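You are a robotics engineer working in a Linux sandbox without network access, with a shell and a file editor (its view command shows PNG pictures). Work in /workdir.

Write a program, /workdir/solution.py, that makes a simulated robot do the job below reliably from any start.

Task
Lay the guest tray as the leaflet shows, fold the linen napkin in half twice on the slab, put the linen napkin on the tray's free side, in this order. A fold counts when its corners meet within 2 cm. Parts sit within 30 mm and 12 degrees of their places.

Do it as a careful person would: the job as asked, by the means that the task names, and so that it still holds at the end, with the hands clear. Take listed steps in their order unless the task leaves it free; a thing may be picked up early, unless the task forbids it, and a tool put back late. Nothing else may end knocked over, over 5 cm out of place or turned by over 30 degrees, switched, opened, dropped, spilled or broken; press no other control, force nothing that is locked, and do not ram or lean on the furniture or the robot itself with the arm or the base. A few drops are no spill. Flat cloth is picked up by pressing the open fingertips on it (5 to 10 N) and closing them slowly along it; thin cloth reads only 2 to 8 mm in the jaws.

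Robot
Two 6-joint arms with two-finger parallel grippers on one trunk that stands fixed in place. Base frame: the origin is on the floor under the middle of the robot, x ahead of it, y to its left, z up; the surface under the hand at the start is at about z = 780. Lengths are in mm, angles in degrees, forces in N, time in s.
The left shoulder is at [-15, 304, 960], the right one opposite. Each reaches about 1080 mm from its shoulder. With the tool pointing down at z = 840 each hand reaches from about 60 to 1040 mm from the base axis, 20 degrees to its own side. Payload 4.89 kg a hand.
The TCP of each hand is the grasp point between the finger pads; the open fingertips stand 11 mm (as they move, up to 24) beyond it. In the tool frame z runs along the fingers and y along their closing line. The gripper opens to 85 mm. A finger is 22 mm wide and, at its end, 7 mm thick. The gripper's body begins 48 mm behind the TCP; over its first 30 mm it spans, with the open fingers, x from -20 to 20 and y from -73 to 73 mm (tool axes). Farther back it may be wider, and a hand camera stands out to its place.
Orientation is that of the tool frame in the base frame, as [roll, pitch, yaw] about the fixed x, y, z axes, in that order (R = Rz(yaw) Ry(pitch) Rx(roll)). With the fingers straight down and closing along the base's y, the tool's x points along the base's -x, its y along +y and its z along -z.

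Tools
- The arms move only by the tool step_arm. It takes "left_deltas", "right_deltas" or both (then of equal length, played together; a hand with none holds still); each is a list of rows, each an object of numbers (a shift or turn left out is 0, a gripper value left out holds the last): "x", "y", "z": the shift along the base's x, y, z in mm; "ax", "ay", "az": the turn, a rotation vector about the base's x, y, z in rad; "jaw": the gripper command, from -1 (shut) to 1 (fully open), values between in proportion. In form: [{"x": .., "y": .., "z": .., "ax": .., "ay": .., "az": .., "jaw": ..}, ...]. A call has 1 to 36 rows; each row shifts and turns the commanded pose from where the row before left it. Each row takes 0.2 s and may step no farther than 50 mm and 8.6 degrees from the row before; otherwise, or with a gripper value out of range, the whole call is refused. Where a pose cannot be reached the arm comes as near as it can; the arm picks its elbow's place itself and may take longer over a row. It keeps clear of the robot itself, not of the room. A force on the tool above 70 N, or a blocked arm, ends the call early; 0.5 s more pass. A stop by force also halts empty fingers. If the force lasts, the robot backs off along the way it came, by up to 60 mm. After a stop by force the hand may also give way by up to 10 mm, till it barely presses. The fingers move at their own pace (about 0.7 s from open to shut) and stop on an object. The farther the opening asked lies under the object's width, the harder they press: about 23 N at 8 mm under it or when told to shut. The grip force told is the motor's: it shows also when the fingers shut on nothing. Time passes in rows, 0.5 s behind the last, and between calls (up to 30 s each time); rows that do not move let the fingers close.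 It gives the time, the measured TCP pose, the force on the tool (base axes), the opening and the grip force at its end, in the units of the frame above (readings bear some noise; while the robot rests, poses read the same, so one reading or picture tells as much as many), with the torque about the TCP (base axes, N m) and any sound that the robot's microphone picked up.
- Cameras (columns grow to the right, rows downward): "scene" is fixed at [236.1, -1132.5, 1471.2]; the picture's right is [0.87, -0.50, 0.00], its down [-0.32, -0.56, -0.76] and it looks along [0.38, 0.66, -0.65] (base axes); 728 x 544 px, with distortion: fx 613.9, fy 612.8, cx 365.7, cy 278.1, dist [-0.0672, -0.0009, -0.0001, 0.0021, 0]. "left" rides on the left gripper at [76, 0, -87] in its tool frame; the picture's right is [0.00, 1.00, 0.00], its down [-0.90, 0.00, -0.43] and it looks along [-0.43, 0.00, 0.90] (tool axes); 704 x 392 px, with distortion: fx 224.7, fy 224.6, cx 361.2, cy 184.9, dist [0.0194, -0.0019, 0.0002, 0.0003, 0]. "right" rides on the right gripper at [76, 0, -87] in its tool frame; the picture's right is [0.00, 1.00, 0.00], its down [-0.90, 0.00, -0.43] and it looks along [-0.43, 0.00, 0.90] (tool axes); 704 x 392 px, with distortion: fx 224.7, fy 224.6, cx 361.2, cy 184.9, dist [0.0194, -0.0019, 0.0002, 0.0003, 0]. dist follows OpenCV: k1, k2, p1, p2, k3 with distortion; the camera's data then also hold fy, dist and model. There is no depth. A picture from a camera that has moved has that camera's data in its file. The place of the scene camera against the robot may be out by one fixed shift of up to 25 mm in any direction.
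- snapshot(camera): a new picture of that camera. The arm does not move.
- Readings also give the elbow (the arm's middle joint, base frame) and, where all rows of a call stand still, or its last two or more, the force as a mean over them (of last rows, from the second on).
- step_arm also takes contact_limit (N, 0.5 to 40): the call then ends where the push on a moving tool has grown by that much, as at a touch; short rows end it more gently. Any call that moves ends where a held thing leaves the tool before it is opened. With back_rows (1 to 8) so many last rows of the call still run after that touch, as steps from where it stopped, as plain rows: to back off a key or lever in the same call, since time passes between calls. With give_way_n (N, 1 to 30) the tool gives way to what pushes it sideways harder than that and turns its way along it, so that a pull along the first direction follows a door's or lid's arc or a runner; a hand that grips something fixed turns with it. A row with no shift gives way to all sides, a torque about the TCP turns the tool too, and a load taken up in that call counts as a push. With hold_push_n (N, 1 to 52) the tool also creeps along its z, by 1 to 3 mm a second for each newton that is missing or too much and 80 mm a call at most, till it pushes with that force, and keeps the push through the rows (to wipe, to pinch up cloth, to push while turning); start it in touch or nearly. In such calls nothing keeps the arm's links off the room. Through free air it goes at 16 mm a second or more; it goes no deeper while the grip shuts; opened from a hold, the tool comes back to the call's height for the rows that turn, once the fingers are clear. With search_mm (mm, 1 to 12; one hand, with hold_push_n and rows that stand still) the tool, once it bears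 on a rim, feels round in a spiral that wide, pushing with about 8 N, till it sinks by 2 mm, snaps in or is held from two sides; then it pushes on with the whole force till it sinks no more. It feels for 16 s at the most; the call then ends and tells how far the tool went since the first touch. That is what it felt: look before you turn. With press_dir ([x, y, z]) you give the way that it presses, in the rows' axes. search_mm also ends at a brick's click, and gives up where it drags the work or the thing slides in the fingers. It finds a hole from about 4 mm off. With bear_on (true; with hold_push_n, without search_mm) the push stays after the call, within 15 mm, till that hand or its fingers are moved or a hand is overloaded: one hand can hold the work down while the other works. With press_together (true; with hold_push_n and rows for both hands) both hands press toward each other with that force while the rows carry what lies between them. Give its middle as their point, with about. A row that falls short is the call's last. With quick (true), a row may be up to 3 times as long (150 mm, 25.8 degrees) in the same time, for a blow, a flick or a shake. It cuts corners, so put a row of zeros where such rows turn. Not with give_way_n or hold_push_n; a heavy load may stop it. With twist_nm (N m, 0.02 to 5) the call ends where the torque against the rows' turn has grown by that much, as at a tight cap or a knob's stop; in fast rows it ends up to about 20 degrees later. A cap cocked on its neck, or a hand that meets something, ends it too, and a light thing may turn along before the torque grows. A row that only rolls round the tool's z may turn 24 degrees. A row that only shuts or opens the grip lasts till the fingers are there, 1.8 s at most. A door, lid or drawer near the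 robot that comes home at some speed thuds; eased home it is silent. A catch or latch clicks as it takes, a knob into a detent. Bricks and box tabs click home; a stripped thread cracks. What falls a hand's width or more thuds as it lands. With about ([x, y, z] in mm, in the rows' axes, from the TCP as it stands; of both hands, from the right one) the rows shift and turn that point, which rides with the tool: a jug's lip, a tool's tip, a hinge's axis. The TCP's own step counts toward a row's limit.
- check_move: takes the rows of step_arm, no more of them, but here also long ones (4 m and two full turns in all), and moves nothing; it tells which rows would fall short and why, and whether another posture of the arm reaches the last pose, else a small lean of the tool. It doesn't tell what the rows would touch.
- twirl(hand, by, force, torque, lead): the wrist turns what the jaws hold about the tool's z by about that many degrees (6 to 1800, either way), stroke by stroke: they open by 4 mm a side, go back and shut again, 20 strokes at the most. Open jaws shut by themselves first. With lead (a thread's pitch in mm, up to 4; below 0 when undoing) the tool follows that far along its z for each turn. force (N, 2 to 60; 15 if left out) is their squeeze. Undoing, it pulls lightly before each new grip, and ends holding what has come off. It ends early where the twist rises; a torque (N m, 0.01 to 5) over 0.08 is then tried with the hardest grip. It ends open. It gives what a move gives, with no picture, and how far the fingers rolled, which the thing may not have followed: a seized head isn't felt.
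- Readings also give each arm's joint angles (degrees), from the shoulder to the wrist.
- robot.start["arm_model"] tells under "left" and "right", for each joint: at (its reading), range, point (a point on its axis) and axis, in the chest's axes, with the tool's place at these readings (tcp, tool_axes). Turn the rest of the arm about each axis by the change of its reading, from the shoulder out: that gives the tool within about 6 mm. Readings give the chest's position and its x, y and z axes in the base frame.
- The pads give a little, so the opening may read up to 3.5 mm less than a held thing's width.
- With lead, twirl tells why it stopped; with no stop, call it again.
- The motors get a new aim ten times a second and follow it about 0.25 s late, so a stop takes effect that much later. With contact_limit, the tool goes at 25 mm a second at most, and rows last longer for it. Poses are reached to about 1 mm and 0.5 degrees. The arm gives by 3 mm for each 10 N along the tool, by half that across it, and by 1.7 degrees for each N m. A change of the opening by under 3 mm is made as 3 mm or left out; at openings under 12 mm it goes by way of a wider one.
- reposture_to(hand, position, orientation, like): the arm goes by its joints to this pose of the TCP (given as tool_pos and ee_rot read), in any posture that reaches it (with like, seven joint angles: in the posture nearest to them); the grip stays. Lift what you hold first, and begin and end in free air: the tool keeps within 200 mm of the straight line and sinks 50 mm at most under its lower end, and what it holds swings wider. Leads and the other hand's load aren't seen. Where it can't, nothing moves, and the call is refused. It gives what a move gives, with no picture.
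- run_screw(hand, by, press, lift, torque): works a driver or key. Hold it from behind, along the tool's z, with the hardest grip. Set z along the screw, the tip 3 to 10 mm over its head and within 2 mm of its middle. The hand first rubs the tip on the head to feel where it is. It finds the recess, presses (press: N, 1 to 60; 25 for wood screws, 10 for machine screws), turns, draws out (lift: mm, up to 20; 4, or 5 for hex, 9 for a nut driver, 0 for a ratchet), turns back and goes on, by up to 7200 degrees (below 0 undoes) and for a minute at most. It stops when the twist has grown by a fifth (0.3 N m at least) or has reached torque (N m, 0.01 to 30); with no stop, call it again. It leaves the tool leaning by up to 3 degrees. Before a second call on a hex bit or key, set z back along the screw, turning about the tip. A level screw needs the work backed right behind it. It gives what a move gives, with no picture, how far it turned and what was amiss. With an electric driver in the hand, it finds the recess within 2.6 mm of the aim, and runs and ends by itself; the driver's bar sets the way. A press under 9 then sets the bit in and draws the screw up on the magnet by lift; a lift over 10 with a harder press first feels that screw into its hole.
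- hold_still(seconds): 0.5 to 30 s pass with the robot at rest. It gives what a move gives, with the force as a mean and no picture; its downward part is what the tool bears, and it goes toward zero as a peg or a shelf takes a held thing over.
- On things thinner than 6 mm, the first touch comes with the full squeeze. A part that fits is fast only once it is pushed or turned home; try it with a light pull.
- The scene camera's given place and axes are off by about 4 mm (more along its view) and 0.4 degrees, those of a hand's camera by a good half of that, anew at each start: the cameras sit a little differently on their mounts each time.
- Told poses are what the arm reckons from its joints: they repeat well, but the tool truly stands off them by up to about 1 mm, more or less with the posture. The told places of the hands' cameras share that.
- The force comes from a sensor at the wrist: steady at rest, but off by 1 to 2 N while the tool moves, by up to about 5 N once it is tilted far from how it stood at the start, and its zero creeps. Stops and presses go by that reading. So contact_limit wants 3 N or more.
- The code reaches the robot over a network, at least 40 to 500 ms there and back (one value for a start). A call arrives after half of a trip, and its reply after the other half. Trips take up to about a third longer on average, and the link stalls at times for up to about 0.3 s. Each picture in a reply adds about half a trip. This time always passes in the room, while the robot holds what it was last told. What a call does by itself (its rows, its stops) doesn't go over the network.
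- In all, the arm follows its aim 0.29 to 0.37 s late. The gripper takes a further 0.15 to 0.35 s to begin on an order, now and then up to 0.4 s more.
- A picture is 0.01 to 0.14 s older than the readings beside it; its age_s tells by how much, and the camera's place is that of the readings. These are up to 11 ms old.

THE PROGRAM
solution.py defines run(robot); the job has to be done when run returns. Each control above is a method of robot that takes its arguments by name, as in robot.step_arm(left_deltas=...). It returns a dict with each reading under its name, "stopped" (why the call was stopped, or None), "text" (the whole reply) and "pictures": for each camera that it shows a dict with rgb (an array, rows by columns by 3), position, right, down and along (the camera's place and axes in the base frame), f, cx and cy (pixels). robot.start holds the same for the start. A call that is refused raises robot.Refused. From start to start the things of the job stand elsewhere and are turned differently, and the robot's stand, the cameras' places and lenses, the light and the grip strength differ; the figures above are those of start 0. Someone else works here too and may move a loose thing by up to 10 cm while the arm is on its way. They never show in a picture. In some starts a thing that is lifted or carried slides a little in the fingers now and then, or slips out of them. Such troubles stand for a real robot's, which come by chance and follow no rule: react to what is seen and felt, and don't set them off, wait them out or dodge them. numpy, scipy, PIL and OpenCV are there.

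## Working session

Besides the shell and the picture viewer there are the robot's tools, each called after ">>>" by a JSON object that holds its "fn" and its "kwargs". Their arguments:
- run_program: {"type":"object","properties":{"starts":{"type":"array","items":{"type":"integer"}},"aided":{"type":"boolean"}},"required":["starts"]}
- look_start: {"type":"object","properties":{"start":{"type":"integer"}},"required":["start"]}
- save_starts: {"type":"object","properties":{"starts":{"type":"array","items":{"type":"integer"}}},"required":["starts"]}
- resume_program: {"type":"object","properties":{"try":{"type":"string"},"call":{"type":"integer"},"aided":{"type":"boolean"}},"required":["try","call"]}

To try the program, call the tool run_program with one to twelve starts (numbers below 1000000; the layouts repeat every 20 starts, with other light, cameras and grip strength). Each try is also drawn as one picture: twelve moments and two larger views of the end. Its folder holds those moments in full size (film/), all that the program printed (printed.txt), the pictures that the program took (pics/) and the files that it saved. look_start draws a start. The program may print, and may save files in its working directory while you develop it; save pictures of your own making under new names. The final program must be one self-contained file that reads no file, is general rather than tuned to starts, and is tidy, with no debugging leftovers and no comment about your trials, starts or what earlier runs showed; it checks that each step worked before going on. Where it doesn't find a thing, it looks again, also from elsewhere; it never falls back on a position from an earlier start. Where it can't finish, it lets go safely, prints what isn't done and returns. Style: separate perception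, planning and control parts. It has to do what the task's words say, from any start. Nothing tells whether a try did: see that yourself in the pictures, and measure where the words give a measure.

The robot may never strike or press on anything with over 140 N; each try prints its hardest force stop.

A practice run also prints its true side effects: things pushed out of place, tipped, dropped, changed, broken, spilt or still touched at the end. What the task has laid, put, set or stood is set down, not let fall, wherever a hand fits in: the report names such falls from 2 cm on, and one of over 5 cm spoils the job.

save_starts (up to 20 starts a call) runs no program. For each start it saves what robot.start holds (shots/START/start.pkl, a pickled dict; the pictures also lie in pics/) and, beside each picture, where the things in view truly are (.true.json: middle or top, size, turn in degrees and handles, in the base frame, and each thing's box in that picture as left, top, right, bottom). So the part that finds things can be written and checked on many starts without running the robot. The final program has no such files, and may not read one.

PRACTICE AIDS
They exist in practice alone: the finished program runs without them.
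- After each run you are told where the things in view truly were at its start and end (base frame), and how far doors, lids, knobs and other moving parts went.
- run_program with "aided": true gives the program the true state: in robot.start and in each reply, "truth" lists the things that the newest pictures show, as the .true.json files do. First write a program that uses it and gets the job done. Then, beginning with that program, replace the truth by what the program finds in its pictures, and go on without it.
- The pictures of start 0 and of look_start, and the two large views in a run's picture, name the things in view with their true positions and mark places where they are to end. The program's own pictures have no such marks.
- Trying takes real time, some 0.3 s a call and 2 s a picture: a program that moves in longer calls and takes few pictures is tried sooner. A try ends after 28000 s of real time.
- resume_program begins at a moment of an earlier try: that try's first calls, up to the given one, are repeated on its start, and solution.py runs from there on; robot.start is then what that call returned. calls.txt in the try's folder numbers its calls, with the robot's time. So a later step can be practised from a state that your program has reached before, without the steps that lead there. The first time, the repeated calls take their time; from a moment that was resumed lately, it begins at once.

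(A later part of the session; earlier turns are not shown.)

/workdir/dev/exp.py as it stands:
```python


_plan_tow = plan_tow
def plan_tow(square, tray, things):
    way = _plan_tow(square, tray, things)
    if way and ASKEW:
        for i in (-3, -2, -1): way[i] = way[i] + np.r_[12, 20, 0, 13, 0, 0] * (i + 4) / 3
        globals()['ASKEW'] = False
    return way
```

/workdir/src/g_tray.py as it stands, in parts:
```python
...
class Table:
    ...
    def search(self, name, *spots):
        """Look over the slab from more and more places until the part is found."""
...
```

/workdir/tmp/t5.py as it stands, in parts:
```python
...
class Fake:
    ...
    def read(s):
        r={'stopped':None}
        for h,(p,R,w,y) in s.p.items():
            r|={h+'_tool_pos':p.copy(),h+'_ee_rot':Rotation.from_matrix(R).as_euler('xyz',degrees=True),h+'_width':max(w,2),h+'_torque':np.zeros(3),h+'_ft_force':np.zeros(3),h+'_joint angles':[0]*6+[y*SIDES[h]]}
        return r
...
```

```bash
cd /workdir && cat src/g_tray.py src/c_cloth_view.py
```

```text
# ---------------------------------------------------------------- the job: laying the tray

CONVINCING = {"tray": 0.5, "leaflet": 0.4, "cup": 0.55, "creamer": 0.42, "saucer": 0.55, "tea cake": 0.4, "rice cake": 0.4}
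SYMMETRY = {"cup": 360, "creamer": 360, "saucer": 1, "tea cake": 180, "rice cake": 180}
# Where the camera looks for things, from the middle of the tray.
SEARCH_SPOTS = ([(40, 280), (230, -180), (-40, -360)], [(0, 0), (260, 220), (-110, 400), (380, -330)])


class Table:
    """What stands where on the slab, kept up to date by looking."""

    def __init__(self, arms):
        self.arms, self.known, self.overviews = arms, {}, {}

    @property
    def tray(self):
        return self.known["tray"]

    def things(self, but=None):
        return [thing for name, thing in self.known.items() if name != but]

    def look_at(self, xy, distance, hand=None, **manner):
        hand = hand or ("left" if xy[1] > -30 else "right")
        self.arms.travel({hand: viewpoint(hand, np.asarray(xy, float), distance, **manner)}, self.things())
        return self.arms.look(hand)

    def find_tray(self):
        spots = [self.tray.xy] if "tray" in self.known else []
        for spot in spots + [np.array(p) for p in ((500, -310), (500, 0), (500, -620), (750, -310), (500, 310))]:
            for rough in find([self.look_at(spot, 540, ahead=0.22)], "tray", spot, (160, 220))[:1]:
                self.known["tray"] = rough
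                if rough.score > 0.25 and self.confirm_tray():
                    return
        raise Failure("the tray is not to be seen")

    def confirm_tray(self):
        tray = refine([self.look_at(self.tray.xy, 420, ahead=0.2)], self.tray)
        if tray.score > 0.35 and length(tray.xy - self.tray.xy) < 25:
            self.known["tray"], self.known["surroundings"] = tray, replace(tray, kind="surroundings")
        return self.tray is tray

    def check_tray(self):
        """Look at the tray again; where it has been moved, what stands on it has moved along."""
        before = self.tray
        riding = {name: thing for name, thing in self.known.items() if thing.kind in POSTS and self.on_tray(thing.xy)}
        if not self.confirm_tray():
            self.find_tray()
        if length(self.tray.point(150, 0) - before.point(150, 0)) + length(self.tray.xy - before.xy) > 14:
            for name, thing in riding.items():
                self.known[name] = replace(thing, xy=self.tray.point(*before.local(thing.xy)),
                                           turn=thing.turn + self.tray.turn - before.turn)

    def find_leaflet(self):
        for aside in (20, 180, -140):
            self.arms.travel({"right": pose(self.tray.xy + (90, aside), SLAB + 340, 0, (45, 0))}, self.things())
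            found = find([self.arms.look("right")], "leaflet", self.tray.xy + (320, aside + 30), (110, 160))
            if found and found[0].score > CONVINCING["leaflet"]:
                self.known["leaflet"] = found[0]
                return

    def on_tray(self, xy, margin=0.0):
        return (abs(self.tray.local(xy)) < np.array([216, 152]) + margin).all(-1)

    def is_slab(self, xy):
        """Whether points lie on the stretch of slab round the tray, where the job's things can be."""
        bounds = [thing for thing in self.things() if thing.kind in ("leaflet", "surroundings")]
        return (clearance(at_height(xy, SLAB + 10), bounds) > 8) & (xy[..., 0] > self.tray.xy[0] - 260)

    def foot_at(self, xy, name):
        """The height of what a part at this point stands on."""
        feet = [thing.foot + BEARS[thing.kind] for thing in self.things(name)
                if "cake" in name and thing.kind in BEARS and length(thing.xy - xy) < 35]
        return max(feet + [TRAY_FLOOR if self.on_tray(xy) else SLAB])

    def is_taken(self, thing, name):
        """Whether another known thing stands where this one was seen."""
        others = [t for t in self.things(name) if t.kind in POSTS and not ("cake" in name and t.kind in BEARS)]
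        return clearance(at_height(thing.xy, SLAB + 10), others) < 5

    def candidates(self, view, name, middle, extent, foot):
        kind = name.rstrip(" 12")
        feet = (SLAB, TRAY_FLOOR) if kind == "saucer" else (foot,)
        found = [thing for foot in feet for thing in find([view], kind, middle, extent, foot, self.is_slab)]
        found = [refine([view], replace(thing, foot=self.foot_at(thing.xy, name))) for thing in found
                 if kind != "saucer" or self.on_tray(thing.xy) == (thing.foot > SLAB)]
        return sorted((thing for thing in found if not self.is_taken(thing, name)), key=lambda thing: -thing.score)

    def examine(self, name, guess):
        """Look closely for a part where it is thought to be; True if it is there or near."""
        for _ in range(2):
            view = self.look_at(guess.xy, 230 + guess.foot - SLAB)
            found = self.candidates(view, name, guess.xy, 125, guess.foot)
            if not found or found[0].score < 0.7 * CONVINCING[guess.kind]:
                return False
            off, guess = length(found[0].xy - guess.xy), found[0]
            if off < 35:
                break
        if guess.score < CONVINCING[guess.kind]:
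            return False
        if guess.kind == "cup":
            guess.turn = handle_turn(view, guess)[0]
        self.known[name] = guess
        return True

    def overview(self, spot):
        key = tuple(np.round(spot))
        if key not in self.overviews:
            self.overviews[key] = self.look_at(spot, 430, ahead=0.2)
        return self.overviews[key]

    def search_groups(self, spots):
        return [spots] + [self.tray.xy + offsets for offsets in SEARCH_SPOTS]

    def search_napkin(self, *spots):
        """Take the greenest patch for the napkin, since white china can look faintly green as well."""
        found = []
        for group in self.search_groups(spots):
            found += filter(None, (napkin_silhouette(self.overview(spot), spot, 300, allowed=self.is_slab)
                                   for spot in group))
            if any(seen.green > 1500 for seen in found):
                break
        if not found:
            raise Failure("the napkin is not to be seen")
        self.known["napkin"] = Thing("napkin", max(found, key=lambda seen: seen.green).centre)

    def search(self, name, *spots):
        """Look over the slab from more and more places until the part is found."""
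        self.known.pop(name, None)
        for group in self.search_groups(spots):
            found = [thing for spot in group for thing in self.candidates(self.overview(spot), name, spot, (200, 260), SLAB)]
            for thing in sorted(found, key=lambda thing: -thing.score)[:3]:
                if thing.score > 0.7 * CONVINCING[thing.kind] and self.examine(name, thing):
                    return
        raise Failure(f"the {name} is not to be seen")

    def locate(self, name, *spots):
        self.overviews.clear()
        if not any(self.examine(name, replace(self.known[name], xy=spot, foot=self.foot_at(spot, name))) for spot in spots):
            self.search(name, *spots)

    def calibrate(self, hand, thing):
        """See a thing from two opposite sides: half the difference is the camera's offset on its mount."""
        first, second = (refine([self.look_at(thing.xy, 240, hand, yaw=yaw * SIDES[hand])], thing) for yaw in (90, -90))
        if min(first.score, second.score) > 0.5:
            self.arms.camera_offsets[hand] += at_height(second.xy - first.xy, 0.0) / 2 @ tool_axes(self.arms.pose(hand))
        return replace(thing, xy=(first.xy + second.xy) / 2)

    def survey(self):
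        self.find_tray()
        self.find_leaflet()
        self.search_napkin()
        self.search("saucer")
        for hand in HANDS:
            self.known["saucer"] = self.calibrate(hand, self.known["saucer"])
        for name in ("cup 1", "cup 2", "creamer", "tea cake", "rice cake"):
            self.search(name)
        cups = sorted((self.known["cup 1"], self.known["cup 2"]), key=lambda cup: self.tray.local(cup.xy)[0])
        self.known["cup 1"], self.known["cup 2"] = cups


def goal_of(table, name):
    """Where the leaflet wants a part; the cakes go on the middle of what bears them."""
    place, turn = LEAFLET[name]
    xy = table.known[STANDS_ON[name]].xy if name in STANDS_ON else table.tray.point(*place)
    return Thing(table.known[name].kind, xy, table.tray.turn + turn, table.foot_at(xy, name))


def is_laid(table, name, distance, angle):
    thing, goal = table.known[name], goal_of(table, name)
    return length(thing.xy - goal.xy) < distance and abs(wrap(thing.turn - goal.turn, SYMMETRY[thing.kind])) < angle


def carry_part(arms, table, name):
    """One try at taking a part to its place. Returns the points near which it should now be."""
    thing, goal, things = table.known[name], goal_of(table, name), table.things(name)
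    grip = GRIPS[thing.kind]
    hand, (grasp, *way, release) = plan_carry(thing, goal, things)
    arms.travel({hand: raised(drawn_back(grasp, grip.slide), 58)}, table.things(), grip.wide)
    seen = refine([arms.look(hand)], thing)
    if seen.score < 0.25 or length(seen.xy - thing.xy) > 10:
        return [thing.xy]
    grasp, way[0] = (shifted(p, at_height(seen.xy - thing.xy, 0.0)) for p in (grasp, way[0]))

    def is_held():
        return grip.thickness[0] < arms.opening(hand) < grip.thickness[1]

    def let_go(opening):
        arms.grip([hand], opening)
        arms.withdraw([hand], grip.slide)

    arms.move({hand: [drawn_back(grasp, grip.slide), grasp]}, step=5, contact_limit=6)
    if length(arms.pose(hand)[:3] - grasp[:3]) < 11:
        arms.grip([hand], 0)
    if not is_held() or abs(arms.opening(hand) - grip.wide) < 4:
        let_go(grip.wide)
        return [thing.xy]
    arms.move({hand: way}, step=32)
    if not is_held():
        lost = arms.pose(hand)[:2] + thing.xy - grasp[:2]
        let_go(grip.wide)
        return [lost, thing.xy]
    if arms.move({hand: [way[-1], raised(release, 12)]}, step=5, contact_limit=5):
        arms.move({hand: [raised(release, -30)]}, step=2, contact_limit=4)
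    let_go(grip.loose)
    return [goal.xy]


def lay_part(arms, table, name):
    for attempt in range(7):
        if is_laid(table, name, *((12, 6) if attempt < 3 else (22, 10))):
            return
        table.check_tray()
        spots = carry_part(arms, table, name)
        table.check_tray()
        table.locate(name, *spots)
    if not is_laid(table, name, 28, 12):
        raise Failure(f"the {name} is not in its place")


def lay_tray(arms, table):
    table.survey()
    for name in LEAFLET:
        lay_part(arms, table, name)


def check_laid_tray(arms, table):
    """Look at the parts that nothing covers once more, and put back one that has left its place."""
    table.check_tray()
    for name in [name for name in LEAFLET if name not in STANDS_ON.values()]:
        table.locate(name, table.known[name].xy)
        if not is_laid(table, name, 24, 11):
            lay_part(arms, table, name)


CORNER_SIGNS = np.array([(1, 1), (-1, 1), (-1, -1), (1, -1)])


def top_view(view, middle, half, z, cell=2.0):
    """The view's channels on a level square (rows along x, columns along y), and its points."""
    ticks = np.arange(-half, half + 1, cell)
    xy = middle + grid(ticks, ticks).reshape(len(ticks), len(ticks), 2)
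    return view.colours(at_height(xy, z)), xy


@dataclass
class Tip:
    """A pointed place on the napkin's border, with its angle and the direction that halves it."""
    xy: np.ndarray
    angle: float
    inward: float
    index: int


@dataclass
class Silhouette:
    """The napkin from above: its anticlockwise border, its area, its centre and how much green it shows."""
    border: np.ndarray
    area: float
    centre: np.ndarray
    whole: bool
    green: float

    def points(self):
        """Every point of the border, taken as a tip."""
        before, after = (bearing((np.roll(self.border, shift, 0) - self.border).T) for shift in (24, -24))
        angles = (before - after) % 360
        return [Tip(xy, angles[i], after[i] + angles[i] / 2, i) for i, xy in enumerate(self.border)]

    def tips(self, bluntest=140):
        """The points at which the border is sharpest."""
        points = self.points()
        order = np.argsort(np.argsort([point.angle for point in points]))
        sharpest = order == np.min([np.roll(order, shift) for shift in range(-24, 25)], 0)
        return [point for point in points if sharpest[point.index] and point.angle < bluntest]

    def bulge(self, first, second):
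        """How far the border between two tips strays from their chord, the straighter way round."""
        strays = abs((self.border - first.xy) @ towards(bearing(second.xy - first.xy) + 90))
        low, high = sorted((first.index, second.index))
        return min(strays[low:high + 1].max(), np.r_[strays[high:], strays[:low + 1]].max())

    def rectangle(self):
        """The rectangle along the middles of its sides, as a thing with its two half lengths."""
        _, _, turn = cv2.minAreaRect(self.border.astype(np.float32))
        box = Thing("napkin", self.centre, turn)
        for _ in range(3):
            local = box.local(self.border)
            half = abs(local).max(0)
            ends, slopes = np.zeros((2, 2, 2))
            for axis, (k, sign) in product((0, 1), enumerate((-1, 1))):
                side = local[(sign * local[:, axis] > 0) & (abs(local[:, 1 - axis]) < 0.7 * half[1 - axis])]
                slopes[axis, k], ends[axis, k] = np.polyfit(side[:, 1 - axis], side[:, axis], 1)
            lean = np.average(slopes.mean(1) * [-1, 1], weights=half[::-1] ** 2)
            box = replace(box, xy=box.point(*ends.mean(1)), turn=box.turn + np.degrees(np.arctan(lean)))
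        half = np.diff(ends)[:, 0] / 2
        return (box, half) if half[0] > half[1] else (replace(box, turn=box.turn + 90), half[::-1])

    def gaps(self, points):
        """How far each point lies outside of the border."""
        border = self.border.astype(np.float32)
        return np.array([-cv2.pointPolygonTest(border, tuple(map(float, xy)), True) for xy in points])

    def bluntness(self, corner):
        """How wide the last 7 mm of cloth toward a corner are: a tucked tip leaves a broad end."""
        local = Thing("napkin", corner, bearing(corner - self.centre)).local(self.border)
        return np.ptp(local[local[:, 0] > local[:, 0].max() - 7, 1])

    def overhangs(self, along):
        """How far the cloth near each corner stands out over the two sides that lie across a direction."""
        box, half = self.rectangle()
        if abs(wrap(box.turn - along, 180)) > 45:
            box, half = replace(box, turn=box.turn + 90), half[::-1]
        local = replace(box, turn=along + wrap(box.turn - along, 180)).local(self.border)
        return np.array([np.max((local * signs - half)[length(local * signs - half) < 22, 0], initial=-22)
                         for signs in CORNER_SIGNS])
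< truncated lines 316-362 >
.....115 y+-21
```

```bash
cd /workdir && cat dev/wrap.py dev/exp.py | head -120; cat tmp/t42.py; cat tmp/t40.py; ls runs | tail -50 | tr '\n' ' '; nproc
```

```text
# ================= development wrapper (never in the final file)
import pickle, os, time, traceback
np.set_printoptions(precision=1, suppress=True, linewidth=250)
_log = open('log.txt', 'w', buffering=1); _S = {'n': 0, 'truth': [], 'clock': 0, 'tag': '', 'ev': []}
def L(*a): print(f"[{_S['clock']:.0f}]", *a, file=_log)
def _nap():
    n = [t for t in _S['truth'] if t['name'] == 'linen napkin']
    return np.array(n[0]['own_corners']).round().astype(int).tolist() if n else None
class _Robot:
    def __init__(s, r): s.r = r; s.start = r.start; s.Refused = r.Refused; s.last = r.start
    def _seen(s, r):
        _S['clock'] = r.get('clock', _S['clock']); _S['truth'] = r.get('truth') or _S['truth']; return r
    def step_arm(s, **k):
        r = s._seen(s.r.step_arm(**k)); s.last = r
        hs = [h for h in HANDS if h + '_deltas' in k]
        _S['ev'].append((_S['clock'], _S['tag'], {h: (r[h + '_tool_pos'], r[h + '_ee_rot'], r[h + '_width']) for h in hs}, _nap()))
        if 'hold_push_n' in k: L('      push', len(k[hs[0] + '_deltas']), [(r[h + '_width'], round(r[h + '_ft_force'][2], 1)) for h in hs])
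        if r['stopped'] and 'as was asked' not in r['stopped']: L('STOPPED', r['stopped'][:150])
        for l in r['text'].split('\n'):
            if 'short by' in l or 'sound' in l.lower() or 'microphone' in l: L('TEXT', l[:200])
        return r
    def snapshot(s, camera):
        r = s._seen(s.r.snapshot(camera=camera)); _S['n'] += 1
        pickle.dump((r['pictures'][camera], r.get('truth'), {k: v for k, v in s.last.items() if k.startswith(camera)}), open(f"p{_S['n']:03d}_{camera}_{_S['tag'].replace(' ', '_')}.pkl", 'wb'))
        return r
def _hook(owner, name, before=None, after=None, tag=None):
    f = owner[name] if isinstance(owner, dict) else getattr(owner, name)
    def g(*a, **k):
        old = _S['tag']
        if tag: _S['tag'] = tag(*a) if callable(tag) else tag
        if before: before(*a, **k)
        try: r = f(*a, **k)
        finally: _S['tag'] = old
        if after: after(r, *a, **k)
        return r
    owner.__setitem__(name, g) if isinstance(owner, dict) else setattr(owner, name, g)
_NAME = {'tray': 'guest tray', 'cup': 'teacup', 'creamer': 'creamer', 'saucer': 'tea saucer', 'tea cake': 'wrapped tea cake', 'rice cake': 'wrapped rice cake', 'leaflet': 'leaflet'}
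def _err(f):
    out = []
    for t in _S['truth']:
        if t['name'] != _NAME.get(f.kind): continue
        c = np.array(t['centre'][:2]); y = t['yaw']
        if f.kind == 'cup': c = c - 13.5 * towards(y)
        if f.kind == 'creamer': y -= 90
        if f.kind == 'leaflet': c = c - 96 * towards(y + 90)
        out.append((length(c - f.xy), f"err {f.xy - c} {wrap(f.turn - y, 360 if f.kind in ('cup', 'creamer') else 180):.0f} tilt {t.get('tilt')}"))
    return f'{f.xy} {f.turn:.0f} s{f.score:.2f} ' + (min(out)[1] if out else '')
G = globals()
_hook(Table, 'examine', after=lambda r, s, n, g: L('examine', n, r, _err(s.known[n]) if r else g.xy))
_hook(Table, 'confirm_tray', after=lambda r, s: L('tray', r, _err(s.tray)), tag='tray')
_hook(Table, 'find_leaflet', after=lambda r, s: L('leaflet', _err(s.known['leaflet']) if 'leaflet' in s.known else None), tag='leaflet')
_hook(Table, 'search', before=lambda s, n, *a: L('search', n), tag='search')
_hook(G, 'refine', after=lambda r, v, t: L('  pre', _err(r), 'moved', length(r.xy - t.xy).round(1)) if _S['tag'].startswith('carry') else None)
_hook(Table, 'calibrate', after=lambda r, s, h, t: L('calibrated', h, s.arms.camera_offsets[h], _err(r)))
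_hook(G, 'plan_carry', after=lambda r, *a: L('  plan', r[0], r[1][0], r[1][-1], len(r[1])))
_hook(G, 'carry_part', before=lambda a, t, n: L('carry', n), tag=lambda a, t, n: 'carry ' + n)
_hook(G, 'lay_part', tag=lambda a, t, n: n, after=lambda r, a, t, n: L('LAID', n, t.tray.local(t.known[n].xy), round(wrap(t.known[n].turn - t.tray.turn))))
_hook(G, 'transit', after=lambda r, *a: L('  transit room', round(r[1]), {h: p[-1] for h, p in r[0].items()}) if r[1] < 4 else None)
def _moved(r, s, paths, *a, **k):
    e = max(length(s.pose(h)[:3] - p[-1][:3]) for h, p in paths.items())
    if 'contact_limit' in k: L('    guarded', r, [(s.pose(h)[:3] - p[-1][:3]).round(1).tolist() for h, p in paths.items()], [s.opening(h) for h in paths])
    elif e > 3: L('    off', round(e, 1), r, {h: (s.pose(h) - p[-1]).round(1).tolist() for h, p in paths.items()})
_hook(Arms, 'move', after=_moved)
_hook(Arms, 'pinch', after=lambda r, s, hs, *a: L('  pinch', [s.opening(h) for h in hs], _nap()))
_hook(Arms, 'bite', after=lambda r, s, hs, *a: L('    bite', [s.opening(h) for h in hs], _nap()))
_hook(Arms, 'raise_ridge', after=lambda r, s, hs, *a: L('    bite', [s.opening(h) for h in hs], _nap()))
_hook(Napkin, 'carry', after=lambda r, s, d, **k: L('  laid', r, [s.arms.opening(h) for h in d.grips], _nap(), 'W', _worst()))
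def _worst():
    C = np.array(_nap() or [[0, 0, 0]], float); return length(C[:, None] - C).max().round()
def _drape(s, d, *a, **k):
    L('DRAPE', _S['tag'], {h: np.array(g).round().tolist() for h, g in d.grips.items()}, 'tail', round(d.tail), 'end', d.end, 'head', round(d.heading), 'hang', round(d.hang), 'bite', d.bite, 'room', np.array(d.merit(s.things)))
    _S['ev'].append((_S['clock'], 'DRAPE', _S['n'], _S['tag'], d.__dict__.copy()))
_hook(Napkin, 'carry', before=_drape)
_hook(Napkin, 'brush', before=lambda s, c, d: L('  brush', c, round(d)), after=lambda r, *a: L('   brushed', _nap()))
_hook(Napkin, 'flatten', after=lambda r, *a: L('  flattened', r, _nap(), 'W', _worst()))
_hook(Table, 'search_napkin', after=lambda r, s, *a: L('napkin at', s.known['napkin'].xy), tag='search')
_hook(Napkin, 'stroke', before=lambda s, c, n, o: L('  stroke', c, round(n), o))
class _Late(Failure): pass
def _cap(s, d):
    if _S['clock'] > CAP: raise _Late('dev time cap')
_hook(Napkin, 'lay_out', before=_cap)
def _looked(r, s, *a, **k):
    try: b, h = r.rectangle(); x = f'rect {b.xy} {b.turn:.1f} {2 * h} gaps {r.gaps(corners_of(b, h))}'
    except Exception: x = ''
    L('  seen', _S['n'], f'area {r.area / 275 ** 2:.2f}', r.whole, x, _nap())
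_hook(Napkin, 'look', after=_looked)
for _n in ('spread', 'iron', 'fold_once', 'fold_again', 'serve'): _hook(Napkin, _n, tag=_n, after=lambda r, s, n=_n: L('DONE', n, r, f'sb{s.setbacks}', _nap(), 'W', _worst()))
_hook(Napkin, 'tow', before=lambda s, *a: _S.update(f2=1), after=lambda r, s, *a: L('  towed', _nap(), 'W', _worst(), _top()))
_hook(Silhouette, 'overhangs', after=lambda r, s, a: L('    over', round(a), r, s.whole))
_hook(Napkin, 'curled_corners', after=lambda r, s, l: L('  curls', [c.round().tolist() for c in r], _nap()))
_hook(Arms, 'tighten', before=lambda s, hs: L('    forces', [(s.opening(h), s.readings[h + '_grip_force']) for h in hs]))
_hook(Napkin, 'is_square', after=lambda r, s: L('  square', r, [round(f, 1) for c, f in s.blunt_corners(-99)]))
_hook(Napkin, 'slide', after=lambda r, s, *a: L('  slid', _nap(), 'W', _worst()))
def _top(): return [(t['top_z'] - 780, [c[2] - 780 for c in t['corners']]) for t in _S['truth'] if t['name'] == 'linen napkin']
def _snap(arms, name, hands=HANDS):
    if _S['tag'] not in ('fold_again', 'serve') or not _S.get('f2'): return
    L('      >', name, [(arms.opening(h), arms.readings[h + '_grip_force']) for h in HANDS], _nap(), 'W', _worst(), 'top', _top())
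    _S['k'] = _S.get('k', 0) + 1
    for h in hands if SNAP else ():
        cv2.imwrite(f"s{_S['k']:02d}_{h}_{name}.jpg", arms.robot.r.snapshot(camera=h)['pictures'][h]['rgb'][:, :, ::-1])
_hook(Napkin, 'carry', before=lambda s, d, **k: _S.update(f2=_S['tag'] == 'fold_again'))
_hook(Arms, 'grip', before=lambda s, hs, w: _snap(s, f'pre{w:.0f}', hs if 4 < w < 5 else ()), after=lambda r, s, hs, w: _snap(s, f'grip{w:.0f}', hs if w < 5 and _S['tag'] == 'fold_again' else ()))
_hook(Drape, 'laying', before=lambda d, *a: _snap(_S['arms'], 'hang') if _S.get('carry') else None)
_hook(Arms, 'gather', after=lambda r, s, *a: _S.update(carry=1, arms=s))
_hook(Napkin, 'carry', after=lambda *a, **k: _S.update(carry=0))
_serve = Napkin.serve
def _again(s):
    r = _serve(s)
    if r and _S['clock'] < AGAIN and not _S.get('again'): _S['again'] = 1; L('FORCED RECOVERY'); return False
    return r
Napkin.serve = _again
_run = run
def run(robot):
    start = os.path.basename(os.getcwd())
    for i in range(1000):
        try: os.close(os.open(f'/workdir/tmp/v/{i}', os.O_CREAT | os.O_EXCL)); break
        except (FileExistsError): pass
        except OSError: i = 0; break
import pickle,sys,glob,numpy as np,re
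from scipy.spatial.transform import Rotation
np.set_printoptions(linewidth=250,suppress=True)
def tw(a): return np.array([np.cos(np.radians(a)),np.sin(np.radians(a))])
S=lambda a:','.join(f'{x:.0f}' for x in a)
R=[]
for d in sorted(sum([glob.glob(f'runs/{b}_start*') for b in sys.argv[1:]],[])):
    try: ev=pickle.load(open(d+'/events.pkl','rb'))
    except: continue
    log=open(d+'/log.txt').read()
    if 'S2' in log.split('\n')[0]: continue
    for i,e in enumerate(ev):
        if e[1]!='DRAPE' or e[3]!='fold_again': continue
        D=e[4]; E=[]
        for x in ev[i+1:]:
            if x[1]!='fold_again': break
            E.append(x)
        f1=[x for x in ev[:i] if x[1]=='DRAPE' and x[3]=='fold_once'][-1]; j=ev.index(f1); C1=np.array(ev[j-1][3],float); D1=f1[4]
        mid1=np.mean([g[:2] for g in D1['grips'].values()],0)
        inner=((C1[:,:2]-mid1)@tw(D1['tail']))<0
        C0=np.array(ev[i-1][3],float); mid=np.mean([g[:2] for g in D['grips'].values()],0); ax=tw(D['tail'])
        end=np.sign((C0[:,:2]-mid)@ax)
        oh=min(D['grips'],key=lambda h:np.linalg.norm(np.array(D['grips'][h][:2])-C0[:,:2].mean(0)))
        out=np.array(D['grips'][oh][:2])-mid; out/=np.linalg.norm(out)
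        order=np.lexsort((inner,end))
        C=np.array(E[-1][3],float); u=tw(D['heading']); v=tw(D['heading']+90); v=v*np.sign(v@(C[:,:2].mean(0)-D['end']))
        Wd=np.linalg.norm(C[:,None]-C,axis=-1).max()
        if Wd>100: continue
        P=C0[order,:2]-mid
        ws=[x[2][oh][2] for x in E if oh in x[2]]; k=[n for n,w in enumerate(ws) if 66<w<71]
        k=k[-1] if k else 0
        hang=[x for x in E if len(x[2])==2 and x[2][oh][0][2]>930]
        hz=(hang[0][2][oh][0][2]-24-np.array(hang[0][3])[order,2]) if hang else []
        R.append((Wd,f"{d[5:8]} {d[-3:]} {oh[0]} W{Wd:3.0f} id {S(order)} pre len {S(abs(P@ax))} out {S(P@out)} z {S(C0[order,2]-780)} | w {','.join(map(str,ws[k+2:k+7]))} | hang {S(hz)} | u {S((-(C[:,:2]-D['end'])@u)[order])} v {S(((C[:,:2]-D['end'])@v)[order])} z {S(C[order,2]-780)}"))
for _,l in sorted(R): print(l)
import re,glob,numpy as np,sys,ast
for d in sorted(sum([glob.glob(f'runs/{b}_start*') for b in sys.argv[1:]],[])):
    on=False; last=''
    for l in open(d+'/log.txt'):
        if 'DONE fold_again False' in l or 'DONE serve False' in l or 'DONE fold_once False' in l: on=True; print(d[-3:],l[:32],l.split('W')[-1].strip())
        if 'DONE spread' in l:
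            if on: print('   open at',l.split(']')[0][1:])
            on=False
        if on and ' pinch ' in l: last=l.split('pinch')[1].split(']')[0]+']'
        m=re.search(r'seen (\d+) area ([\d.]+) \w+ rect \[.*?\] \S+ \[(.*?)\] gaps \[(.*?)\] (\[\[.*\]\])',l)
        if on and m and last:
            C=np.array(ast.literal_eval(m[5]),float); e=[np.linalg.norm(C[i]-C[(i+1)%4]) for i in range(4)]
            print('    ',m[1],last,m[2],np.round(np.array(m[3].split(),float)).astype(int),np.round(np.array(m[4].split(),float)).astype(int),'edges',np.round(e).astype(int)); last=''
074_start100 074_start101 074_start102 074_start103 074_start104 074_start105 074_start106 074_start107 074_start96 074_start97 074_start98 074_start99 075_start102 076_start102 077_start108 077_start109 077_start110 077_start111 077_start112 077_start113 077_start114 077_start115 077_start116 077_start117 077_start118 077_start119 078_start120 078_start121 078_start122 078_start123 078_start124 078_start125 078_start126 078_start127 078_start128 078_start129 078_start130 078_start131 079_start120 079_start126 079_start132 079_start133 079_start134 079_start135 079_start136 079_start137 079_start138 079_start139 079_start140 079_start141 2
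```

```bash
cd /workdir && cat > tmp/t50.py <<'E'
import re,glob,numpy as np,sys,ast
R=[]
for d in sorted(sum([glob.glob(f'runs/{b}_start*') for b in sys.argv[1:]],[])):
    try: ls=open(d+'/log.txt').read().split('\n')
    except: continue
    if 'S2' in ls[0]: continue
    seen=None
    for l in ls:
        m=re.search(r'seen (\d+) area ([\d.]+) \w+ rect \[.*?\] \S+ \[(.*?)\] gaps \[(.*?)\] (\[\[.*\]\])',l)
        if m: seen=m
        m=re.search(r'DONE (fold_again|serve) (\w+) .*W ([\d.]+)',l)
        if m and seen and float(m[3])<60:
            C=np.array(ast.literal_eval(seen[5]),float)
            R.append((m[1],float(m[3]),d[5:8],d[-3:],seen[1],m[2][0],np.round(np.array(seen[3].split(),float)).astype(int).tolist(),np.round(np.array(seen[4].split(),float)).astype(int).tolist(),(C[:,2]-780).astype(int).tolist()))
for r in sorted(R): print(r[0][:1],*[str(x).replace(' ','') for x in r[1:]])
E
python tmp/t50.py 074 077 078 079
```

```text
f 6.0 078 129 48 T [138,132] [0,1,0,2] [2,1,4,3]
f 7.0 077 115 57 T [140,135] [2,2,0,2] [3,2,1,6]
f 8.0 074 t98 22 T [143,137] [1,0,1,2] [1,4,3,2]
f 8.0 077 116 51 T [142,138] [1,0,2,4] [1,1,2,2]
f 9.0 074 102 24 T [139,135] [0,1,1,2] [1,1,3,2]
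f 10.0 078 123 47 T [141,138] [1,2,0,3] [1,1,4,1]
f 10.0 078 128 54 T [145,141] [4,2,2,3] [1,2,5,9]
f 10.0 079 136 30 T [143,138] [3,2,2,3] [1,2,3,7]
f 11.0 077 109 59 T [142,136] [0,1,1,5] [2,8,7,5]
f 11.0 078 120 51 T [145,141] [1,1,2,4] [1,1,3,2]
f 12.0 074 105 29 T [142,136] [5,1,2,1] [4,5,13,1]
f 12.0 077 108 55 T [146,141] [3,0,3,0] [4,6,1,1]
f 12.0 079 120 59 T [146,141] [0,1,0,3] [1,1,8,1]
f 14.0 077 117 60 T [138,135] [4,0,2,2] [1,1,1,2]
f 15.0 074 103 28 T [142,137] [0,2,0,3] [1,1,4,1]
f 15.0 079 138 27 T [147,140] [1,2,-1,2] [1,8,6,1]
f 15.0 079 140 46 T [146,138] [4,-1,5,5] [1,10,1,1]
f 16.0 077 111 68 T [141,137] [3,-1,1,2] [4,1,12,4]
f 16.0 077 113 65 T [142,137] [0,0,1,5] [1,1,1,15]
f 16.0 078 121 50 T [141,138] [5,2,2,-1] [4,9,6,3]
f 16.0 078 130 51 F [141,136] [3,3,1,7] [1,1,2,1]
f 17.0 078 122 82 T [144,140] [1,3,1,2] [1,1,13,3]
f 19.0 074 t97 25 T [146,141] [4,2,4,3] [7,6,1,1]
f 19.0 078 124 51 F [146,139] [6,2,0,8] [3,1,6,2]
f 19.0 079 126 87 F [144,136] [-2,6,-2,5] [13,1,1,1]
f 19.0 079 139 45 F [145,141] [4,4,5,7] [9,10,6,3]
f 20.0 078 127 70 F [145,137] [7,1,0,10] [1,1,2,3]
f 20.0 079 134 33 F [146,139] [4,2,1,8] [1,1,3,2]
f 21.0 077 119 68 T [142,139] [2,0,2,2] [1,1,7,8]
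f 21.0 079 120 81 F [146,142] [2,11,1,5] [4,7,1,1]
f 22.0 074 t96 23 T [144,140] [5,5,5,3] [3,1,11,4]
f 23.0 078 122 52 F [148,140] [5,1,6,1] [1,4,4,8]
f 25.0 078 128 88 F [154,143] [13,2,3,6] [2,3,1,1]
f 26.0 079 132 53 F [146,137] [4,5,-1,7] [4,8,2,11]
f 26.0 079 138 52 F [146,143] [4,14,2,10] [7,12,1,9]
f 27.0 079 139 29 F [147,140] [4,2,0,8] [10,1,11,13]
f 28.0 078 131 74 F [143,141] [4,3,2,9] [4,17,20,1]
f 28.0 079 137 46 F [144,142] [7,2,4,1] [8,1,4,11]
f 34.0 078 127 50 F [147,140] [10,4,4,16] [1,1,1,1]
f 34.0 079 137 29 F [147,142] [11,0,2,5] [1,1,6,7]
f 35.0 077 119 52 F [147,141] [9,2,3,3] [1,1,9,10]
f 37.0 079 132 29 F [143,142] [13,4,3,4] [9,4,9,4]
f 38.0 077 112 51 F [148,137] [6,6,4,14] [1,1,1,3]
f 46.0 079 126 71 F [147,146] [11,3,4,5] [4,7,1,16]
f 48.0 079 141 26 F [149,142] [8,2,1,13] [4,1,3,5]
f 53.0 078 130 76 T [140,136] [-1,3,2,3] [1,7,8,1]
f 55.0 079 133 42 F [151,144] [3,8,7,23] [8,7,1,1]
s 6.0 074 t98 26 T [142,136] [0,1,0,2] [4,8,6,5]
s 6.0 078 129 52 T [137,134] [0,0,0,2] [5,4,6,6]
s 7.0 077 115 61 T [138,135] [1,2,0,2] [6,5,5,9]
s 7.0 078 123 51 T [138,137] [0,1,0,2] [4,4,8,5]
s 9.0 077 109 63 T [140,134] [1,0,0,2] [5,11,10,8]
s 11.0 077 116 55 T [138,136] [4,0,-2,3] [5,4,7,6]
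s 11.0 078 121 54 F [140,126] [6,5,5,8] [4,9,4,5]
s 13.0 077 108 62 F [129,34] [1,-1,8,4] [4,5,1,1]
s 13.0 077 117 66 T [136,134] [4,0,4,1] [4,5,6,7]
s 15.0 074 t97 29 T [143,140] [4,6,0,1] [7,11,4,4]
s 15.0 077 111 72 T [140,131] [5,2,2,2] [4,3,7,4]
s 15.0 078 122 86 T [143,134] [1,4,4,1] [4,4,17,8]
s 16.0 074 103 32 T [139,132] [5,6,4,5] [4,4,5,5]
s 19.0 079 138 31 T [145,139] [0,2,2,3] [4,10,9,4]
s 20.0 078 120 58 T [142,139] [1,5,5,4] [4,3,5,4]
s 21.0 074 105 33 T [141,129] [8,5,5,4] [4,4,10,4]
s 21.0 077 119 72 T [140,136] [1,1,2,1] [4,4,9,10]
s 22.0 077 113 72 F [139,138] [6,2,6,10] [4,4,4,19]
s 23.0 074 102 28 T [138,130] [2,2,5,9] [5,4,4,5]
s 24.0 079 140 51 F [142,137] [9,0,6,10] [4,9,4,4]
s 26.0 078 130 80 T [140,134] [2,2,6,6] [4,10,11,9]
s 28.0 079 120 63 T [144,134] [2,3,5,3] [4,4,6,5]
s 32.0 078 128 58 F [144,141] [7,3,5,5] [4,8,10,12]
s 33.0 074 t96 27 T [144,144] [4,6,4,7] [8,4,14,7]
```

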